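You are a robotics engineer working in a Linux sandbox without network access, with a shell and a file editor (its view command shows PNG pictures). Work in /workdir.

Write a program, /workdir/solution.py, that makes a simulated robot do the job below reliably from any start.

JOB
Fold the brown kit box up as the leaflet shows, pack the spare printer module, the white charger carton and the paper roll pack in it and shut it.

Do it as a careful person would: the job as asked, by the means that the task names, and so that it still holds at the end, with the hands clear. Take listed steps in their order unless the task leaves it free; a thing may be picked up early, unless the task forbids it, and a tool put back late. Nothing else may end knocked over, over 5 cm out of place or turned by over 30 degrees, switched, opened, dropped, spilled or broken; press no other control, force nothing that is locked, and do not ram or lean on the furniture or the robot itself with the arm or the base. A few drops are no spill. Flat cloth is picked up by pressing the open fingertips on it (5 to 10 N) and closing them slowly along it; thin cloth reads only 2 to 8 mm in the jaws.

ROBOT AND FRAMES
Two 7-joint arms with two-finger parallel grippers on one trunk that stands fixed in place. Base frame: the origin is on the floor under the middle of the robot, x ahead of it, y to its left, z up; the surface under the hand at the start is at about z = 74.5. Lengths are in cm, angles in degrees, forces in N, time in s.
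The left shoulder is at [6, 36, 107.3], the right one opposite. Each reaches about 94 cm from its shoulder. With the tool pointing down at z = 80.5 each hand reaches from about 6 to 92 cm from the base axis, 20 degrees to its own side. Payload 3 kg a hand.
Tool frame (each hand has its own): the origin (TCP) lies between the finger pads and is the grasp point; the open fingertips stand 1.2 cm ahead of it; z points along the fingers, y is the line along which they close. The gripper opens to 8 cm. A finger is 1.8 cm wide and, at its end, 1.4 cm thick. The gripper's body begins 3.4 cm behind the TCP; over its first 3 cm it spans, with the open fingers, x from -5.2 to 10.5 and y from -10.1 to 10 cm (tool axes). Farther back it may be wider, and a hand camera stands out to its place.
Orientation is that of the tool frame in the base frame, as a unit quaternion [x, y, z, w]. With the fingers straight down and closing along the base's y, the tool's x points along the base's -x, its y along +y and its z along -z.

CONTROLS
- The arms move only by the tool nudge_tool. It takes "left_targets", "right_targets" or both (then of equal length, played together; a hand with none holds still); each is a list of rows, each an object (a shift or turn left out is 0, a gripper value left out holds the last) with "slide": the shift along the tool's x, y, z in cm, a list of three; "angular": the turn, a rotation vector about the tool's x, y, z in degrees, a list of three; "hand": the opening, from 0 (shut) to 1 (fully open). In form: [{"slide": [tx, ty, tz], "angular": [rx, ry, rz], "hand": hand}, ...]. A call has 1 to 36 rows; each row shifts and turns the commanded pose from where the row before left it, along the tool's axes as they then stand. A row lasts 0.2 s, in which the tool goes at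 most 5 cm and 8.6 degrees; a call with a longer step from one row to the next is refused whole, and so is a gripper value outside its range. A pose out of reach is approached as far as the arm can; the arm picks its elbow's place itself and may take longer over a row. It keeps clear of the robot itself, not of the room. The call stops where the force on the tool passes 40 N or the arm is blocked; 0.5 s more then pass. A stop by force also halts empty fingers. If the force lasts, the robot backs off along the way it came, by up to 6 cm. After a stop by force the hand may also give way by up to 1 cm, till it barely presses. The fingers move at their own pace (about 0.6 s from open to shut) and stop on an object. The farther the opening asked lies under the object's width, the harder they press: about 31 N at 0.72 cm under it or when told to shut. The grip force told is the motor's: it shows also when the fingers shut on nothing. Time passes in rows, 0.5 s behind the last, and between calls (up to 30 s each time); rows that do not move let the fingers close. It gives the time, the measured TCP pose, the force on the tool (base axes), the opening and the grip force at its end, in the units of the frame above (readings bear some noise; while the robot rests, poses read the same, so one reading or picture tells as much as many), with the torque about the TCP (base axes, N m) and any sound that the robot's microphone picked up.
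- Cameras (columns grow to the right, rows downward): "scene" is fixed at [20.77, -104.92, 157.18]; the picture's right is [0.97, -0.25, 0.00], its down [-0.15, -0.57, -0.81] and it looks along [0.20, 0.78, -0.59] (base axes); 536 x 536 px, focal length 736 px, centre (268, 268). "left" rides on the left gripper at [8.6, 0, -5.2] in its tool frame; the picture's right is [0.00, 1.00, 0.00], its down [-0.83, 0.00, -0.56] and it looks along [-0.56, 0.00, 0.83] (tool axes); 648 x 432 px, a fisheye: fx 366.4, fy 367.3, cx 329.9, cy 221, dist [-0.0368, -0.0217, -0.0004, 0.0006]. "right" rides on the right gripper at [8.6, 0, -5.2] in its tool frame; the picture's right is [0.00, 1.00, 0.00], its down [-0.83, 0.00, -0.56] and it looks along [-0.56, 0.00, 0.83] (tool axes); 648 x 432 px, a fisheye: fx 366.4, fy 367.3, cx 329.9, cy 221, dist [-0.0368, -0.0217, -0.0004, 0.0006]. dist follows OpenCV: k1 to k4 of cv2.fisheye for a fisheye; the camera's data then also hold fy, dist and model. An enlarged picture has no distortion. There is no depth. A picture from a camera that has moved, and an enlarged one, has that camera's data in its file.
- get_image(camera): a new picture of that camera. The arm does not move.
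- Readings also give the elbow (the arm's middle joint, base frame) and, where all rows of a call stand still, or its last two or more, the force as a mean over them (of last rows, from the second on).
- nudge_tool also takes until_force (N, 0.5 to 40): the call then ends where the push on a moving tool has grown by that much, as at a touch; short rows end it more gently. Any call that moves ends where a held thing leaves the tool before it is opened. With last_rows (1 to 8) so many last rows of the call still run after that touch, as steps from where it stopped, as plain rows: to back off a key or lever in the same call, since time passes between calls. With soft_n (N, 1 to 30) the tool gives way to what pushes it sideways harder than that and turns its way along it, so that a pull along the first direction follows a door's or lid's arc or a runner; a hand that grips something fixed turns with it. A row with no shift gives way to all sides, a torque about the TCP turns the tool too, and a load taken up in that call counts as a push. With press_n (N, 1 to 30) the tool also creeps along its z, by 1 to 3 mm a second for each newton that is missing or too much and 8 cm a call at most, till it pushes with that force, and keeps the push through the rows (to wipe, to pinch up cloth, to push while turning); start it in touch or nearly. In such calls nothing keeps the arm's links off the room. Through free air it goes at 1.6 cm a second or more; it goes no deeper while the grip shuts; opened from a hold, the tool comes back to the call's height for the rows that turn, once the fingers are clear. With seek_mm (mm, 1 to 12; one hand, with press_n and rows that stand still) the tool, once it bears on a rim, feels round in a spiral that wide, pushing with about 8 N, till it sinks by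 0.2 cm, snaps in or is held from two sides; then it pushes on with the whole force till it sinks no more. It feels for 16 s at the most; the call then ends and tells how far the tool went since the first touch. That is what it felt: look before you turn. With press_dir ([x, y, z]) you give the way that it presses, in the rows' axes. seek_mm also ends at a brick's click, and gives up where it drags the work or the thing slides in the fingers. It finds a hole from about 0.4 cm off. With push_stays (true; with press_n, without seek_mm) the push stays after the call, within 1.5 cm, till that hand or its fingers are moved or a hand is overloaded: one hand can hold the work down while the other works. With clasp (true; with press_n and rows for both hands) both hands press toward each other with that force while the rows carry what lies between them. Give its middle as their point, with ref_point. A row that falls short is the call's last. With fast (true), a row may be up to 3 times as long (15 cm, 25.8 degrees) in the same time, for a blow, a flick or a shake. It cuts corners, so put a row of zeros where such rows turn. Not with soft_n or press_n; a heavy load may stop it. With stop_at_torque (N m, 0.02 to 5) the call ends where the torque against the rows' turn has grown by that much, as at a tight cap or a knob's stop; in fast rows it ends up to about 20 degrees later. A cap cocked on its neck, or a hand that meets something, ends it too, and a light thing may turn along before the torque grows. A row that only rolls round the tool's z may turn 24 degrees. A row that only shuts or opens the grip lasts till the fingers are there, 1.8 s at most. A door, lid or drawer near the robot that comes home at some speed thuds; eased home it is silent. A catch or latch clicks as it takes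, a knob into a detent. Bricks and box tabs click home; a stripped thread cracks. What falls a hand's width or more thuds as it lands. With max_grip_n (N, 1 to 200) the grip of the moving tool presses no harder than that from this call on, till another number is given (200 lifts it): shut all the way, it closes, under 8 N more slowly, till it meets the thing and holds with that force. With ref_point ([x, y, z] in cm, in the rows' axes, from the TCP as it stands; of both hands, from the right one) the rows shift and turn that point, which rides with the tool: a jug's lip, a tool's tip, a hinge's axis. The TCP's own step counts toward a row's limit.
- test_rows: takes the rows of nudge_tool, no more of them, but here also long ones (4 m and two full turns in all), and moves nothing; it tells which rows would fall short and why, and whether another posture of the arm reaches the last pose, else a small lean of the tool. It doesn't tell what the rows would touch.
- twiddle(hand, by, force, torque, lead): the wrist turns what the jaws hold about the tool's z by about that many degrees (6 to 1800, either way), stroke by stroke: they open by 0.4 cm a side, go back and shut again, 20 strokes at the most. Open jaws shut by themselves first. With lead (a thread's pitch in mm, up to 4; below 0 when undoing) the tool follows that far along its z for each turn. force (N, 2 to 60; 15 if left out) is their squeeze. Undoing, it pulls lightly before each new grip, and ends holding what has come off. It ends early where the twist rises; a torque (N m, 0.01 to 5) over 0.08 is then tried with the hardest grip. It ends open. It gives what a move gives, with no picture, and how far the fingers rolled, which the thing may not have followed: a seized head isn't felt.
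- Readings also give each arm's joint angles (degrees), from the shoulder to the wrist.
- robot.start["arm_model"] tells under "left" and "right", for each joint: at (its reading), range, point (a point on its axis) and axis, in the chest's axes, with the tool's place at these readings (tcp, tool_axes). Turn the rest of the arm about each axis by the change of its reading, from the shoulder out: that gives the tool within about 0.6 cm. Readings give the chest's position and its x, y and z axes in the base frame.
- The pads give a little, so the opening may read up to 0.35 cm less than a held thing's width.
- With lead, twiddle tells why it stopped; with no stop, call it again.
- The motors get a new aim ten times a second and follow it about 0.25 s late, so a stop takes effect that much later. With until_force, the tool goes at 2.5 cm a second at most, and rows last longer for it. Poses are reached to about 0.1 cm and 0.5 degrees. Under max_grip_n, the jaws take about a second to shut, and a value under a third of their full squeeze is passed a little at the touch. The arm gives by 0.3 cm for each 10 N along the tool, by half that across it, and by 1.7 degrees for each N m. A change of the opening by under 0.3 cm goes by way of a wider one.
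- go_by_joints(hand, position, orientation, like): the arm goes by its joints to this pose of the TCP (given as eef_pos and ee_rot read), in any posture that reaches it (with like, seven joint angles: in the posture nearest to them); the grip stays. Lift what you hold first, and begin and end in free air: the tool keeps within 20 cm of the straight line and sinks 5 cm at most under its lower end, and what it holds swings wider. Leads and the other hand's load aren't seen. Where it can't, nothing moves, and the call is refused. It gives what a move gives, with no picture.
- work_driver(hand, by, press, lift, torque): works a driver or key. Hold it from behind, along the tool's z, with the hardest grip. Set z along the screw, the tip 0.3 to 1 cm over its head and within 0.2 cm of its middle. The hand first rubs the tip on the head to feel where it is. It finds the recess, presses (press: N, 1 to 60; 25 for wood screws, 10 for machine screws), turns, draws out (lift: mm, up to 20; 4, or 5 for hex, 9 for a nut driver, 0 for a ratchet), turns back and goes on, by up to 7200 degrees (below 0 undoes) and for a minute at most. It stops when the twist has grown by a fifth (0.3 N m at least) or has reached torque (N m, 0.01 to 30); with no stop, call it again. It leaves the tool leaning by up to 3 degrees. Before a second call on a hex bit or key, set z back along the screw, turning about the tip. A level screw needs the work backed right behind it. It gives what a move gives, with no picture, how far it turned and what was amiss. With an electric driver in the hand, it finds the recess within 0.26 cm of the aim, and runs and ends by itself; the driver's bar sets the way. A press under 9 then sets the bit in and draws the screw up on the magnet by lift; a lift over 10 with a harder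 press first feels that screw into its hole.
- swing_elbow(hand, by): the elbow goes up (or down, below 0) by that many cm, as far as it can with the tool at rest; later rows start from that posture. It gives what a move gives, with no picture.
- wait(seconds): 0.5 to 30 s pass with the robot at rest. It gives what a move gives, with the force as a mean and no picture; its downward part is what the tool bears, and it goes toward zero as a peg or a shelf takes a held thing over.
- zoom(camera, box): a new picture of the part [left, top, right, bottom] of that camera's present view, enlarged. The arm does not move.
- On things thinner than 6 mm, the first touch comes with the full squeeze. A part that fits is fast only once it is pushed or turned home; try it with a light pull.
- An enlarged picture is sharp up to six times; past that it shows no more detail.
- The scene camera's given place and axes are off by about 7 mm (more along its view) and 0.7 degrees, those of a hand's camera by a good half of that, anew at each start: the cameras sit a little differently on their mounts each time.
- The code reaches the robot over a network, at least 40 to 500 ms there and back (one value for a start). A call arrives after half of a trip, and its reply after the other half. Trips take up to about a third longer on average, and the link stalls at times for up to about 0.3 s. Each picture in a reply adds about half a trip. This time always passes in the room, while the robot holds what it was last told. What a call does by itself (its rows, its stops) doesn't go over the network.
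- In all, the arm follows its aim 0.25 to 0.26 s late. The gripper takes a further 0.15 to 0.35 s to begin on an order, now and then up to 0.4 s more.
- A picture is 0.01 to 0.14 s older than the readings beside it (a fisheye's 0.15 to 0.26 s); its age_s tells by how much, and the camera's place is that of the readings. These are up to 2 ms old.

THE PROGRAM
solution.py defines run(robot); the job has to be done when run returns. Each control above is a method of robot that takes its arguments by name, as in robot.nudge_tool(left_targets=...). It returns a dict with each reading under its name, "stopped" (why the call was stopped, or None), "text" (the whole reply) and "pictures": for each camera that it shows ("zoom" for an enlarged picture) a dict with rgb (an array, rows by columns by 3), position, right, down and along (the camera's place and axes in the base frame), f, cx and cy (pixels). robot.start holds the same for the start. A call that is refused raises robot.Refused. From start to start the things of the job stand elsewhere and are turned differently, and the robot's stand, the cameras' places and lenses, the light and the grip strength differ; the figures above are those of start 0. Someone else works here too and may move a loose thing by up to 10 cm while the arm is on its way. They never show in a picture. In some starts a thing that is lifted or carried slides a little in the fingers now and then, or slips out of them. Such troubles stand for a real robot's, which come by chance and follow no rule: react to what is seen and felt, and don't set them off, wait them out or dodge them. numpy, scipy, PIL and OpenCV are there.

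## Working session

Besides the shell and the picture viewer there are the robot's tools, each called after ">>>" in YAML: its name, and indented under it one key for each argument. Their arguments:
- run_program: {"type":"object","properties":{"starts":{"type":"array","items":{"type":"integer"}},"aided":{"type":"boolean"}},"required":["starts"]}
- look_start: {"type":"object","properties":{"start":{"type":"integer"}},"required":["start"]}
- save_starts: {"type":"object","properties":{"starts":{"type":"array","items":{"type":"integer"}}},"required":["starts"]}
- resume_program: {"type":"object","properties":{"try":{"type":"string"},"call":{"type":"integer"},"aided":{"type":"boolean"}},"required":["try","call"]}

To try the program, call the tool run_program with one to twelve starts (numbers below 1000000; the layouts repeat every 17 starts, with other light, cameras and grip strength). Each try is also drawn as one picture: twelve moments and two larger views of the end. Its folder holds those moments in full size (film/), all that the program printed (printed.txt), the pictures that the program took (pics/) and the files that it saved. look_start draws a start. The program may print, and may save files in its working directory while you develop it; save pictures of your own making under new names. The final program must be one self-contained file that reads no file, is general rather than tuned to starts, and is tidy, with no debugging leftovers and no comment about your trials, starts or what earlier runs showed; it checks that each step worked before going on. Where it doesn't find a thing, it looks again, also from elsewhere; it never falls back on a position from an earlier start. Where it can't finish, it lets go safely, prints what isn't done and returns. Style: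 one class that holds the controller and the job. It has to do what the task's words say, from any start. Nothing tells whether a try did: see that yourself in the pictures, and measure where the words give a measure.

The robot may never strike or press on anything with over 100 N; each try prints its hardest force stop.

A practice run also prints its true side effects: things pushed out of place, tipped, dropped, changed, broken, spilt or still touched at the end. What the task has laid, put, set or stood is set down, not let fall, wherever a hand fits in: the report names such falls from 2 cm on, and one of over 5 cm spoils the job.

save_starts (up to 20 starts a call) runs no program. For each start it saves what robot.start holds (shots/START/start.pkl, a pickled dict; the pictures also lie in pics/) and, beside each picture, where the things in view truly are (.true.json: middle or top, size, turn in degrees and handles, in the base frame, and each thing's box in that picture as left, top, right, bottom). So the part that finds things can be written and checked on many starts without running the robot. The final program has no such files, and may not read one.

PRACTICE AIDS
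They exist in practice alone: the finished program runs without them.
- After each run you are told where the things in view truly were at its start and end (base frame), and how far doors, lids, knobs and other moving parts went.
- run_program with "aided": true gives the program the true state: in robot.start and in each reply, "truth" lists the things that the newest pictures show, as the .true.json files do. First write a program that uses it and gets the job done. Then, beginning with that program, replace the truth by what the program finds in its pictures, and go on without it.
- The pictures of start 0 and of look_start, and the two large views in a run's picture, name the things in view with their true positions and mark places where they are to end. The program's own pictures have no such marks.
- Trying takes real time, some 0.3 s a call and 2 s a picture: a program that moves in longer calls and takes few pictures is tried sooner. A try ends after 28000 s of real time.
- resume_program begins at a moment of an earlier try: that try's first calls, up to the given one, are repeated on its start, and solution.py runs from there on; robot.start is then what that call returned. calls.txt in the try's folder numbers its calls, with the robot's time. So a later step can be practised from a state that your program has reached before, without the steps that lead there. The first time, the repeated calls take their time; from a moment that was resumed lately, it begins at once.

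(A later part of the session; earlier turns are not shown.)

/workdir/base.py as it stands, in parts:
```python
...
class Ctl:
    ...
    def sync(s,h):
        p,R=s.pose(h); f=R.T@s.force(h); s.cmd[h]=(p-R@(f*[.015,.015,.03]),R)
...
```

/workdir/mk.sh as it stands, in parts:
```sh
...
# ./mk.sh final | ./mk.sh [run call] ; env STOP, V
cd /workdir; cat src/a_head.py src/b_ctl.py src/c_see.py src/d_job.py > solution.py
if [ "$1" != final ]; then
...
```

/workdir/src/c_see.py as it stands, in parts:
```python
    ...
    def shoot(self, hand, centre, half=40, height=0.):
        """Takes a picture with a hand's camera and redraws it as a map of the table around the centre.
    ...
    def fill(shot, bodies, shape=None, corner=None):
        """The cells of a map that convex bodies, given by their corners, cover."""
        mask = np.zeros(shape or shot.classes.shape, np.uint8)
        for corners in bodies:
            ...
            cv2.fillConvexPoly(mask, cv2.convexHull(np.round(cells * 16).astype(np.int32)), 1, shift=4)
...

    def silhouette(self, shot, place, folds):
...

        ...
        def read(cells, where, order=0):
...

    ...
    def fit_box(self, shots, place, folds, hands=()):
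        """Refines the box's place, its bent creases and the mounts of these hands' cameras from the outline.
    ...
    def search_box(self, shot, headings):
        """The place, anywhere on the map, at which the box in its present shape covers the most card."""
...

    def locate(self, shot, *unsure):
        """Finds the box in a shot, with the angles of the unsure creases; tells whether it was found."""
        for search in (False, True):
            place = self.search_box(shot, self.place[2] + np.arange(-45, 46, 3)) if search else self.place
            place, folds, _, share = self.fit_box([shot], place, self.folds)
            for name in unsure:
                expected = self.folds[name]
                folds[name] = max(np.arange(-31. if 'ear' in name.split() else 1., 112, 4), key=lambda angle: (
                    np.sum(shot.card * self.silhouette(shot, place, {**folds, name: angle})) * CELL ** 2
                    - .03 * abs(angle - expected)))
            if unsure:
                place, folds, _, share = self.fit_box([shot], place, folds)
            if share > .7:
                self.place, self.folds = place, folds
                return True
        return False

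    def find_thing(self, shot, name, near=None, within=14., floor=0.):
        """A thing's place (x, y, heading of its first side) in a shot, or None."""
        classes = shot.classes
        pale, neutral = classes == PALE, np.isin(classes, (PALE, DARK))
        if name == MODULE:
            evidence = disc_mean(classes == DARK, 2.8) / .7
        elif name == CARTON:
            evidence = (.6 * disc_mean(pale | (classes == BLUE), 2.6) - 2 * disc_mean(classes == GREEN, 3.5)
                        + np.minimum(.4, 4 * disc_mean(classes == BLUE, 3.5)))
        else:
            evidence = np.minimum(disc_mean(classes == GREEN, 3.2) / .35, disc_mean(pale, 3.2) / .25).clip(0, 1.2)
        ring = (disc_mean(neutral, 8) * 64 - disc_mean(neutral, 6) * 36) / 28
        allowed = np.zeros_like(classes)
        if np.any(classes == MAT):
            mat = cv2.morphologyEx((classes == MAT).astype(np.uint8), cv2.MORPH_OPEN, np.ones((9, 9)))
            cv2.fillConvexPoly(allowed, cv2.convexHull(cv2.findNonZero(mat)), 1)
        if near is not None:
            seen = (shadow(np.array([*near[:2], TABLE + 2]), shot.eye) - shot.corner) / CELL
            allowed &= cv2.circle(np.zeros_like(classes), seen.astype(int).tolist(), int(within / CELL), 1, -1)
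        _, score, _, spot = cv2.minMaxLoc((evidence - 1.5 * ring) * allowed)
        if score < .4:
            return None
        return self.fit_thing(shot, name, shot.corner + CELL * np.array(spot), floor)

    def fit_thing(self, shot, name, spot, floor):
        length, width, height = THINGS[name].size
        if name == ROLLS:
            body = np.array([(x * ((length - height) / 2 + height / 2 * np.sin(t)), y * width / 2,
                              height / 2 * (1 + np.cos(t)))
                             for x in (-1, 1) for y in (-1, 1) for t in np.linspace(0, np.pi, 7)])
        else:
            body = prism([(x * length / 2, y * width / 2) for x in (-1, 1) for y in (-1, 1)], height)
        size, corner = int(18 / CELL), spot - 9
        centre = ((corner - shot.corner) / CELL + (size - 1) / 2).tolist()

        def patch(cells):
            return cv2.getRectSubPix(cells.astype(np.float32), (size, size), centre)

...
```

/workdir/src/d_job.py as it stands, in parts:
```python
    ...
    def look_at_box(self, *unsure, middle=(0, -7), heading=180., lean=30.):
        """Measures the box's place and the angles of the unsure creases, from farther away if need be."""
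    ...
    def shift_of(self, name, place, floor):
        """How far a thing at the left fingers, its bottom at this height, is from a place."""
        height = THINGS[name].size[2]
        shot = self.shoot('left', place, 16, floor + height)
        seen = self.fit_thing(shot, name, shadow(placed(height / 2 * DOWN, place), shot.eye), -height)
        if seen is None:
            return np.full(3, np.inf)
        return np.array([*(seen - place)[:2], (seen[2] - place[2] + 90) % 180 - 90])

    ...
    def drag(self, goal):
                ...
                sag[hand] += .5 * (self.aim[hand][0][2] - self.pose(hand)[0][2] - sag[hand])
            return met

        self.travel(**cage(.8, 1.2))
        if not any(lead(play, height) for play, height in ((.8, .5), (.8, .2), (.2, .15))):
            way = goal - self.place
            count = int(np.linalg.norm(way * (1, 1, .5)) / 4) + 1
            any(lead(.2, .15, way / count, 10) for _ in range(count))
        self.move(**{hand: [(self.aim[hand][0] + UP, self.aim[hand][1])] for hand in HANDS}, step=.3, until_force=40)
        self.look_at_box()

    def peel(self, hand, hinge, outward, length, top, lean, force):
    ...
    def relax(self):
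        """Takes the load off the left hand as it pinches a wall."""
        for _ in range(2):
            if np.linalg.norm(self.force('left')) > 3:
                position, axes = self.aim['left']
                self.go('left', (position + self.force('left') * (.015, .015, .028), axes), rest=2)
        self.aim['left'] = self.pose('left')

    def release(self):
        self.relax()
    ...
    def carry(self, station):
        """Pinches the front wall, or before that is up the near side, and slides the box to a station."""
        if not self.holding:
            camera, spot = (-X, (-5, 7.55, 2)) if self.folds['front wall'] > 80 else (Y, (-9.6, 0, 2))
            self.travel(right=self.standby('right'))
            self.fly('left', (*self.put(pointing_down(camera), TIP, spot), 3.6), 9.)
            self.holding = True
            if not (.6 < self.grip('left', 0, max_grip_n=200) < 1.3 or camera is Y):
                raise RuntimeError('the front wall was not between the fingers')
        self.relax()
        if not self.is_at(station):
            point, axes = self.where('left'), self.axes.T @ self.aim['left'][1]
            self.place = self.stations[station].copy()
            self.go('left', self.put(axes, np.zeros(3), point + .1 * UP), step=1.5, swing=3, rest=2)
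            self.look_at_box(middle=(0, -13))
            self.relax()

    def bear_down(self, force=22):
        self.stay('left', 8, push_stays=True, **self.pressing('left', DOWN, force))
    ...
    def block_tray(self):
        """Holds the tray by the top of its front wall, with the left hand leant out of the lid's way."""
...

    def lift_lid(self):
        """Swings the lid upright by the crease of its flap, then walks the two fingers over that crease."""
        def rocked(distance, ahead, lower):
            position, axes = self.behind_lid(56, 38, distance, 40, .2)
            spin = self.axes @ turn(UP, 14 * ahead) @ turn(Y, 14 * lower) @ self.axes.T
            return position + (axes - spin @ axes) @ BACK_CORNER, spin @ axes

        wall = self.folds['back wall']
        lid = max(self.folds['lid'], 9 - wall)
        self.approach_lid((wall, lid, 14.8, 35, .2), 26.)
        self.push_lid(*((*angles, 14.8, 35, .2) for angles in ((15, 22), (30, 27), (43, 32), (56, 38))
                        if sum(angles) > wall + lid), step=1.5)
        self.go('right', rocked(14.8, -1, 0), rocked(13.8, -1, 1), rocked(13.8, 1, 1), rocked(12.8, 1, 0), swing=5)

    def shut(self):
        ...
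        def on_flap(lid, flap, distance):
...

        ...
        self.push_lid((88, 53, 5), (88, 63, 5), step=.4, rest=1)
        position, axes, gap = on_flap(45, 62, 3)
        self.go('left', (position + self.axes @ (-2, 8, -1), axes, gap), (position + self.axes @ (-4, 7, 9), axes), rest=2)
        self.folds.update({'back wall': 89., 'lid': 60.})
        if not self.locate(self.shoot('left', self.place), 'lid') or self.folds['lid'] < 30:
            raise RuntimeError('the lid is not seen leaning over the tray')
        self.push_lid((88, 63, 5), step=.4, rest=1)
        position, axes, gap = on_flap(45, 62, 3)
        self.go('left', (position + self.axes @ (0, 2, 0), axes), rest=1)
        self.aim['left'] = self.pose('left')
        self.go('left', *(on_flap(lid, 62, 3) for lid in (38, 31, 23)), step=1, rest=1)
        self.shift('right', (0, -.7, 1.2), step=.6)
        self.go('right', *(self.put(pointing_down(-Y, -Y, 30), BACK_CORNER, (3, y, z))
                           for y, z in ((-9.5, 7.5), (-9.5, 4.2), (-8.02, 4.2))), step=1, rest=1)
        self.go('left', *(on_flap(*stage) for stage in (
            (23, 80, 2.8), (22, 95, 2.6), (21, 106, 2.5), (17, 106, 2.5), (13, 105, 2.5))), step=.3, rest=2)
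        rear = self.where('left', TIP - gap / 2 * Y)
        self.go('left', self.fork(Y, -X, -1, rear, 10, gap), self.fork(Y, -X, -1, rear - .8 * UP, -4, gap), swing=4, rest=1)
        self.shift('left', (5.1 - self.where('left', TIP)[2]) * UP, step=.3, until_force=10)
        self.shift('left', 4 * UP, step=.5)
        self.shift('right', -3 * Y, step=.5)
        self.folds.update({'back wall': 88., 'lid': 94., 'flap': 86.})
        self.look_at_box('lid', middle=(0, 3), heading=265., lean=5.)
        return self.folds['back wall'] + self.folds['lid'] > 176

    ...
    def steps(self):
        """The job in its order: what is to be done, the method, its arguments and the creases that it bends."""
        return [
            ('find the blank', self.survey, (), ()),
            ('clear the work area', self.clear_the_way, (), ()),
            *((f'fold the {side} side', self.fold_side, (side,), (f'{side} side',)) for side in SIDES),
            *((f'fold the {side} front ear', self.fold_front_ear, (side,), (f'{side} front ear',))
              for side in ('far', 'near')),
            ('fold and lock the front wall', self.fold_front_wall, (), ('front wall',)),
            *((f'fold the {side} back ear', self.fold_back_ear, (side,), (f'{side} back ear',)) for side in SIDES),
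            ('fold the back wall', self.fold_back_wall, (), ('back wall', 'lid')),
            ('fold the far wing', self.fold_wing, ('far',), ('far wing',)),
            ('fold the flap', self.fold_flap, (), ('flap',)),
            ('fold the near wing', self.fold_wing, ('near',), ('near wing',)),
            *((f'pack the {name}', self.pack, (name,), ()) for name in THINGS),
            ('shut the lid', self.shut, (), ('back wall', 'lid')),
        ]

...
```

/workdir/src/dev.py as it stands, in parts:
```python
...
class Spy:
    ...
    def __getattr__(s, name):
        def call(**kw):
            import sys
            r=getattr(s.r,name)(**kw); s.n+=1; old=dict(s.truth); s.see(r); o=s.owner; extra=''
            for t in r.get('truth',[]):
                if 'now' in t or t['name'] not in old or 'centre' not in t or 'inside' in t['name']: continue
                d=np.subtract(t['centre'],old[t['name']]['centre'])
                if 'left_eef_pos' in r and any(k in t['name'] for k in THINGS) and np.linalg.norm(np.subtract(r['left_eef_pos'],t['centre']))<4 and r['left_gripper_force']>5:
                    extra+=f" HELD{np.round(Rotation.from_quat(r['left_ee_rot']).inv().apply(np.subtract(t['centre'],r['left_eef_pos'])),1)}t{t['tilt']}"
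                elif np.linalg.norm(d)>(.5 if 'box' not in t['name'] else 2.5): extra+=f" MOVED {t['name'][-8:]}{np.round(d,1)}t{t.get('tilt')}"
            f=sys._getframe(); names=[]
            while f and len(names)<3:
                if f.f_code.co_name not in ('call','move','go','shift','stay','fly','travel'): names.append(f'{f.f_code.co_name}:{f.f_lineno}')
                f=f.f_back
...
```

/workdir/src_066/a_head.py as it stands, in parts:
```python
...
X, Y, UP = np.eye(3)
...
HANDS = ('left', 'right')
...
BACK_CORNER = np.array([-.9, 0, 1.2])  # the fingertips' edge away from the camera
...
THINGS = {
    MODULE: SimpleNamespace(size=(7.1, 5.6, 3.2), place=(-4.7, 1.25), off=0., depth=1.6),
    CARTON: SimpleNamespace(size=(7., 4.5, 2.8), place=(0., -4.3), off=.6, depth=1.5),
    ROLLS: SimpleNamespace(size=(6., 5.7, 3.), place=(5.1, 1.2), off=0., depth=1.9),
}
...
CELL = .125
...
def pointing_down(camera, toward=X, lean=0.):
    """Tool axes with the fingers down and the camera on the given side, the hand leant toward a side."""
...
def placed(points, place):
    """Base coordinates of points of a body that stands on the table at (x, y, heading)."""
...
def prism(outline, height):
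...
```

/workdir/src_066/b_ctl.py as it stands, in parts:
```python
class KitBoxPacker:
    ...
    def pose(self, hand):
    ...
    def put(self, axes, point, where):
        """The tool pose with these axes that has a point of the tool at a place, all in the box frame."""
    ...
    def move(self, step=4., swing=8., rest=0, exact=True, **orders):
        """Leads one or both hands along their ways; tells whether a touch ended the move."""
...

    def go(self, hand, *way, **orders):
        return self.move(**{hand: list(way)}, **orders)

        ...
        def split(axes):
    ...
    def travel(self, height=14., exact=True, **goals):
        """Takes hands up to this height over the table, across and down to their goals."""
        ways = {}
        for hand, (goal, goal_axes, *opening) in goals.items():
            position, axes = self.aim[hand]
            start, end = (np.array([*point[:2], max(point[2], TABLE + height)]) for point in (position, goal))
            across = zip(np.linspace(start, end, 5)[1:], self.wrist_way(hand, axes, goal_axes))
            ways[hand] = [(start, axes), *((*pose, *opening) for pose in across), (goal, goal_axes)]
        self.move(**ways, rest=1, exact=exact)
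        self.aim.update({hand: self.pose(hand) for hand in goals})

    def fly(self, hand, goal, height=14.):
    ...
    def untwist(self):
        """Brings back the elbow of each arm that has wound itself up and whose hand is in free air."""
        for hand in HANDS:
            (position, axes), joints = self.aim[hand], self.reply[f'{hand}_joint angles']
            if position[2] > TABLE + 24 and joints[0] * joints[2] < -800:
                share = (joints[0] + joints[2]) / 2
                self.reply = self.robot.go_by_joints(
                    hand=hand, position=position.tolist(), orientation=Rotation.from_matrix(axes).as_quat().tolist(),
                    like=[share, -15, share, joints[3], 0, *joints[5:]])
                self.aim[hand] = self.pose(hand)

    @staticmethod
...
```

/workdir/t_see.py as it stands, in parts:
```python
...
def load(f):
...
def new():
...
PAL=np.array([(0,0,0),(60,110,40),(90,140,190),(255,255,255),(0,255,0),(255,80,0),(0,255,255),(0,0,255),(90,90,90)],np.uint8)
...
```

```bash
cd /workdir && cp -r src src_068 && python3 - <<'EOF'
import re
def sub(f,a,b):
    s=open(f).read(); assert s.count(a)==1,(f,a,s.count(a)); open(f,'w').write(s.replace(a,b))
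J='src/d_job.py'; S='src/c_see.py'
# 1 hover check
sub(J,'''        height = THINGS[name].size[2]
        shot = self.shoot('left', place, 16, floor + height)
''','''        length, width, height = THINGS[name].size
        shot = self.shoot('left', place, 16, floor + height)
        around = prism([(x * (length / 2 + .3), y * (width / 2 + .3)) for x in (-1, 1) for y in (-1, 1)], -height)
        shot.classes *= self.fill(shot, [placed(around, place)])  # pale things behind it must not draw the fit away
''')
# 2 drag exit
sub(J,'''        self.move(**{hand: [(self.aim[hand][0] + UP, self.aim[hand][1])] for hand in HANDS}, step=.3, until_force=40)
''','''        self.move(**{hand: [(self.aim[hand][0] + self.axes @ (.8 * corners[hand][3] + rise * UP), self.aim[hand][1])
                            for rise in (.2, 1.2)] for hand in HANDS}, step=.3, until_force=40)
''')
# 3 tuck
sub(J,'''        self.go('right', *(self.put(pointing_down(-Y, -Y, 30), BACK_CORNER, (3, y, z))
                           for y, z in ((-9.5, 7.5), (-9.5, 4.2), (-8.02, 4.2))), step=1, rest=1)
        self.go('left', *(on_flap(*stage) for stage in (
            (23, 80, 2.8), (22, 95, 2.6), (21, 106, 2.5), (17, 106, 2.5), (13, 105, 2.5))), step=.3, rest=2)
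''','''        self.go('right', backstop(-9.5, 7.5), backstop(-9.5, 4.2), step=1, rest=1)
        self.sync('left', 'right')
        self.go('right', backstop(-8.02, 4.2), step=.5, rest=1)
        for bend in (111, 121):
            if not self.go('left', *(on_flap(*stage) for stage in (
                    (23, 80, 2.8), (22, 95, 2.6), (21, bend, 2.5), (17, bend, 2.5), (13, bend - 3, 2.5))),
                    step=.3, rest=2, until_force=9):
                break
            self.go('left', on_flap(22, 95, 2.6), step=.5)
        else:
            raise RuntimeError('the flap does not go in behind the front wall')
''')
sub(J,'''        self.look_at_box(middle=(0, -13))
        self.block_tray()
        self.lift_lid()
''','''        def backstop(y, z):
            return self.put(pointing_down(-Y, -Y, 30), BACK_CORNER, (3, y, z))

        self.look_at_box(middle=(0, -13))
        self.block_tray()
        self.lift_lid()
''')
sub(J,'''        self.go('left', (position + self.axes @ (0, 2, 0), axes), rest=1)
        self.aim['left'] = self.pose('left')
''','''        self.go('left', (position + self.axes @ (0, 2, 0), axes), rest=1)
        self.sync('left')
''')
sub(J,'''        self.aim['left'] = self.pose('left')

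    def release''','''        self.sync('left')

    def release''')
B='src/b_ctl.py'
sub(B,'''    def go(self, hand, *way''','''    def sync(self, *hands):
        """Takes the drift out of the commanded poses of hands that bear no load."""
        self.aim.update({hand: self.pose(hand) for hand in hands})

    def go(self, hand, *way''')
sub(B,'''        self.aim.update({hand: self.pose(hand) for hand in goals})
''','''        self.sync(*goals)
''')
sub(B,'''joints[5:]])
                self.aim[hand] = self.pose(hand)
''','''joints[5:]])
                self.sync(hand)
''')
sub(B,'''until_force=40)
        self.aim[hand] = self.pose(hand)
''','''until_force=40)
        self.sync(hand)
''')
# 5 lift_lid
sub(J,'''for angles in ((15, 22), (30, 27), (43, 32), (56, 38))
                        if sum(angles) > wall + lid), step=1.5)
''','''for angles in ((15, 22), (30, 27), (43, 32))
                        if sum(angles) > wall + lid), (56, 38, 14.8, 35, .2), step=1.5, rest=1)
        self.sync('right')
''')
sub(J,"self.shut, (), ('back wall', 'lid')),","self.shut, (), ('back wall', 'lid', 'flap')),")
# 4 locate
a=open(S).read(); i=a.index('    def locate('); j=a.index('    def find_thing')
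a=a[:i]+'''    def scan_creases(self, shot, place, unsure):
        """The folds, with those angles of the unsure creases at which the box covers the most card."""
        def merit(folds):
            return (np.sum(shot.card * self.silhouette(shot, place, folds)) * CELL ** 2
                    - .03 * sum(abs(folds[name] - self.folds[name]) for name in unsure))

        folds = self.folds
        if 'back wall' in unsure:
            folds = max(({**folds, 'back wall': wall, 'lid': lid} for wall in np.arange(1., 92, 9)
                         for lid in np.arange(1., 100, 9)), key=merit)
        for name in unsure:
            folds = max(({**folds, name: angle} for angle in np.arange(-31. if 'ear' in name.split() else 1., 112, 4)),
                        key=merit)
        return folds

    def locate(self, shot, *unsure):
        """Finds the box in a shot, with the angles of the unsure creases; tells whether it was found."""
        def guesses():
            yield self.fit_box([shot], self.place, self.folds)[0]
            yield self.place
            yield self.fit_box([shot], self.search_box(shot, self.place[2] + np.arange(-45, 46, 3)), self.folds)[0]

        fits = []
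        for guess in guesses():
            fits.append(self.fit_box([shot], guess, self.scan_creases(shot, guess, unsure)))
            if fits[-1][3] > .88:
                break
        place, folds, _, share = max(fits, key=lambda fit: fit[3])
        if share > .77:
            self.place, self.folds = place, folds
        return share > .77

'''+a[j:]
open(S,'w').write(a)
EOF
grep -n "locate\|FAILED" runs/068_start7/log.txt | tail -5; ls runs/068_start7/pics/*right.png | tail -3; tail -12 runs/068_start7/log.txt | cut -c1-250; cat runs/06[78]_start*/log.txt | grep -o 'share [0-9.]*' | sort | uniq -c | head -12
```

```text
451:   locate False [49.5  -5.28 -4.16] share 0.62 fw=89 bw=91 l=92 f=-15 ns=93 nw=97 nbe=86 nfe=89 fs=88 fw=96 fbe=87 ffe=89
454:   locate False [49.5  -5.28 -4.16] share 0.62 fw=89 bw=91 l=92 f=-15 ns=93 nw=97 nbe=86 nfe=89 fs=88 fw=96 fbe=87 ffe=89
457:   locate True [49.38 -5.05 -4.14] share 0.68 fw=89 bw=87 l=94 f=-15 ns=93 nw=97 nbe=86 nfe=89 fs=86 fw=96 fbe=86 ffe=89
464:   locate True [49.69 -3.98 -4.14] share 0.93 fw=62 bw=76 l=19 f=38 ns=29 nw=95 nbe=80 nfe=89 fs=89 fw=95 fbe=86 ffe=89
467:   locate True [50.01 -3.8  -4.18] share 0.94 fw=65 bw=72 l=25 f=100 ns=31 nw=99 nbe=101 nfe=89 fs=89 fw=96 fbe=86 ffe=89
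runs/068_start7/pics/422_right.png
runs/068_start7/pics/428_right.png
runs/068_start7/pics/430_right.png
   locate True [49.69 -3.98 -4.14] share 0.93 fw=62 bw=76 l=19 f=38 ns=29 nw=95 nbe=80 nfe=89 fs=89 fw=95 fbe=86 ffe=89
#377 918 look:620<look_at_box:631 l[-7.96 33.43 25.95] F[ 0.2 -0.1  0.2] o3.59 r[  1.81 -12.86  29.22] F[ 0.  -0.3  0.1] o7.98 box[0.1 2.  0.1] 0 bw=50 fw=89 iw=91 lbe=88 lfe=90 llw=93 ls=90 l=44 lf=57 rbe=86 rfe=90 rlw=93 rs=89 wt=88
#378 0 shoot:348<look:622 
   locate True [50.01 -3.8  -4.18] share 0.94 fw=65 bw=72 l=25 f=100 ns=31 nw=99 nbe=101 nfe=89 fs=89 fw=96 fbe=86 ffe=89
#379 922 block_tray:1196<shut:1221 r[ -2.79 -44.77  25.97] F[-0.1 -0.7  0.1] o7.98 box[-0.2  1.8  0.1] 0 bw=50 fw=89 iw=91 lbe=88 lfe=90 llw=93 ls=90 l=44 lf=57 rbe=86 rfe=90 rlw=93 rs=89 wt=88
#380 926 block_tray:1197<shut:1221 l[-3.98  7.84  8.83] F[ 0.1  0.2 -0.1] o1.59 box[-0.2  1.8  0.1] 0 bw=50 fw=89 iw=91 lbe=88 lfe=90 llw=93 ls=90 l=44 lf=57 rbe=86 rfe=90 rlw=93 rs=89 wt=88
#381 927 block_tray:1197<shut:1221 l[-4.1   7.76  7.94] F[-0.1  0.9 -0.1] o1.59 box[-0.2  1.8  0.1] 0 bw=50 fw=89 iw=91 lbe=88 lfe=90 llw=93 ls=90 l=44 lf=57 rbe=86 rfe=90 rlw=93 rs=89 wt=88
#382 930 touch_down:321<block_tray:1198 l[-4.17  7.66  5.23] F[-0.6 -0.5  0.3] o1.59 box[-0.2  1.8  0.1] 0 bw=50 fw=89 iw=91 lbe=88 lfe=90 llw=93 ls=90 l=44 lf=57 rbe=86 rfe=90 rlw=93 rs=89 wt=88 STOP stopped in row 8 (left hand): the force on the to
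#383 932 touch_down:324<block_tray:1198 l[-4.08  7.49  5.03] F[-1.3 -3.9 15.6] o1.6 box[-0.2  1.9  0.2] 0 bw=50 fw=89 iw=91 lbe=88 lfe=90 llw=93 ls=90 l=44 lf=57 rbe=86 rfe=90 rlw=93 rs=89 wt=88
#384 936 approach_lid:1087<lift_lid:1209 r[  3.03 -13.93  20.83] F[ 0.4 -0.7  0.1] o6.01 box[-0.2  1.9  0.2] 0 bw=50 fw=89 iw=90 lbe=88 lfe=90 llw=93 ls=90 l=44 lf=57 rbe=86 rfe=90 rlw=93 rs=89 wt=89
#385 937 approach_lid:1087<lift_lid:1209 r[  2.99 -13.6   20.14] F[ 0.5  0.5 -0.7] o6.01 box[-0.2  1.9  0.2] 0 bw=50 fw=89 iw=90 lbe=88 lfe=90 llw=93 ls=90 l=44 lf=57 rbe=86 rfe=90 rlw=93 rs=89 wt=89
#386 939 approach_lid:1088<lift_lid:1209 r[ 2.92 -8.91 20.09] F[-0.3 -1.   1. ] o6.01 box[-0.2  1.9  0.2] 0 bw=50 fw=89 iw=90 lbe=88 lfe=90 llw=93 ls=90 l=44 lf=57 rbe=86 rfe=90 rlw=93 rs=89 wt=89
      1 share 0.00
      1 share 0.21
      1 share 0.22
      1 share 0.27
      1 share 0.45
      1 share 0.47
      3 share 0.62
      1 share 0.68
      1 share 0.70
      1 share 0.80
      1 share 0.85
      3 share 0.92
```

```bash
cd /workdir && python3 - <<'EOF'
def sub(f,a,b):
    s=open(f).read(); assert s.count(a)==1,(f,a,s.count(a)); open(f,'w').write(s.replace(a,b))
sub('src/c_see.py','''            self.place, self.folds = place, folds
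        return share > .77''','''            self.place = place
            self.folds.update({name: folds[name] for name in ('back wall', 'lid', *unsure)})
        return share > .77''')
EOF
cat > t_loc.py <<'EOF'
import glob,json,re,pickle
exec(open('t_see.py').read().split("if __name__")[0])
class FakeRobot:
    def get_image(s,camera): return {'pictures':{camera:s.p}}
d='runs/068_start7'
st=sorted(glob.glob(d+'/state_*.pkl'),key=lambda f:int(re.findall(r'\d+',f)[-1]))[-1]
ims=[]
for f in sorted(glob.glob(d+'/pics/*_right.png'))[-8:]:
    k=new(); k.__dict__.update(pickle.load(open(st,'rb'))[0]); k.robot=FakeRobot(); k.robot.p=load(f); k.reply={'right_opening':8}
    k.place=np.array([50.12,-1.91,-4.25]); k.folds.update({'back wall':89.,'lid':60.})
    shot=k.shoot('right',placed((0,-7,0),k.place)); t=time.time()
    ok=k.locate(shot,'back wall','lid','flap')
    print(f,ok,k.place,'%.2f'%k.fit_box([shot],k.place,k.folds)[3],[round(k.folds[n]) for n in ('back wall','lid','flap')],'%.1f'%(time.time()-t))
    im=PAL[shot.classes].copy(); cv2.drawContours(im,cv2.findContours(k.silhouette(shot,k.place,k.folds),0,1)[0],-1,(0,0,255),1); ims.append(cv2.hconcat([cv2.resize(im,(256,256),interpolation=cv2.INTER_AREA),cv2.resize(k.robot.p['rgb'][...,::-1].copy(),(384,256))]))
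cv2.imwrite('pics/v.png',cv2.vconcat([cv2.hconcat([ims[a],ims[b]]) for a,b in ((1,2),(3,7))]))
EOF
python3 t_loc.py
```

```text
runs/068_start7/pics/410_right.png True [50.   -1.72 -4.18] 1.00 [46, 50, 51] 0.7
runs/068_start7/pics/412_right.png True [49.95 -1.99 -4.13] 1.00 [49, 46, 51] 1.2
runs/068_start7/pics/416_right.png False [50.12 -1.91 -4.25] 0.00 [89, 60, 62] 1.3
runs/068_start7/pics/418_right.png True [50.07 -1.69 -4.24] 1.00 [46, 49, 58] 0.8
runs/068_start7/pics/420_right.png True [50.   -1.72 -4.22] 1.00 [46, 50, 51] 0.7
runs/068_start7/pics/422_right.png True [49.99 -2.01 -4.06] 1.00 [50, 45, 53] 0.8
runs/068_start7/pics/428_right.png True [49.65 -2.65 -4.12] 0.82 [75, 13, 76] 1.6
runs/068_start7/pics/430_right.png True [50.09 -1.8  -4.12] 1.00 [48, 48, 57] 0.7
```

View /workdir/pics/v.png

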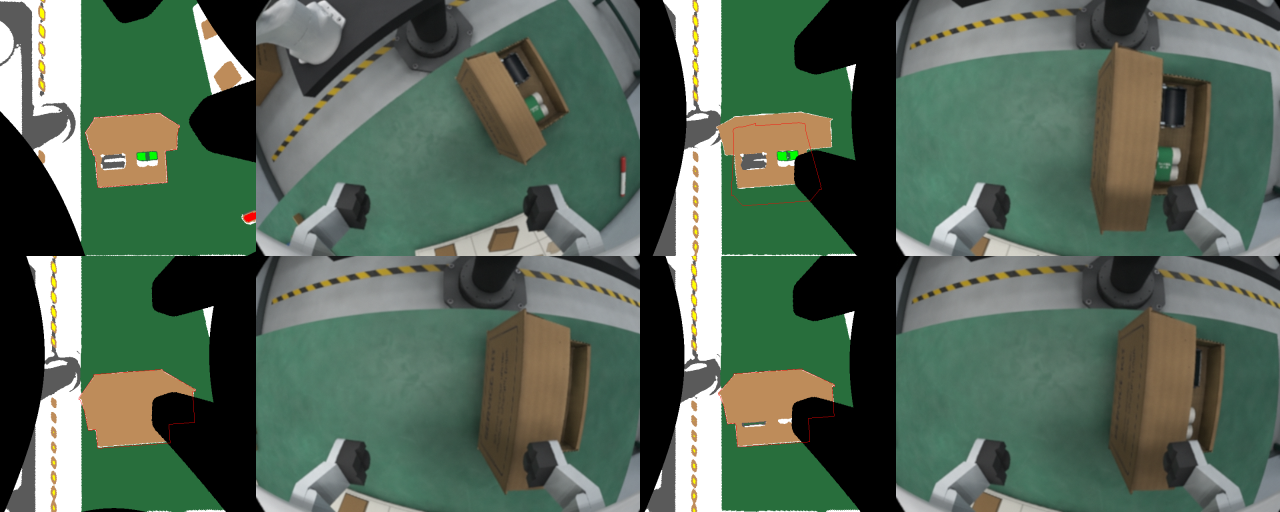

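```bash
cd /workdir && grep -B2 'share 0.8[05]' runs/06[78]_start*/log.txt | grep 'share\|look' | cut -c1-120; sed -i 's/share > \.77/share > .84/g; s/fits\[-1\]\[3\] > \.88/fits[-1][3] > .9/' src/c_see.py && python3 - <<'EOF'
s=open('/workdir/src/dev.py').read()
s=s.replace("or 'inside' in t['name']: continue","or 'inside' in t['name'] or 'divider' in t['name'] or 'kit box' in t['name']: continue")
open('/workdir/src/dev.py','w').write(s)
EOF
./mk.sh
```

```text
runs/067_start2/log.txt-#398 889 look:618<look_at_box:629 l[-8.13 31.24 26.03] F[ 0.  -0.1  0.2] o4.08 r[ 0.99 -7.61 41.
runs/067_start2/log.txt-#399 0 shoot:345<look:620 
runs/067_start2/log.txt:   locate True [49.43  0.59 -1.62] share 0.85 fw=87 bw=50 l=30 f=59 ns=99 nw=81 nbe=80 nfe=90 fs
runs/068_start5/log.txt-#39 78 look:620<look_at_box:631 l[-1.41 40.03 25.99] F[ 0.4 -0.6 -0.2] o0.0 r[ 0.96 -5.97 37.14]
runs/068_start5/log.txt-#40 0 shoot:348<look:622 
runs/068_start5/log.txt:   locate True [ 43.9   -5.15 -11.18] share 0.80 
```

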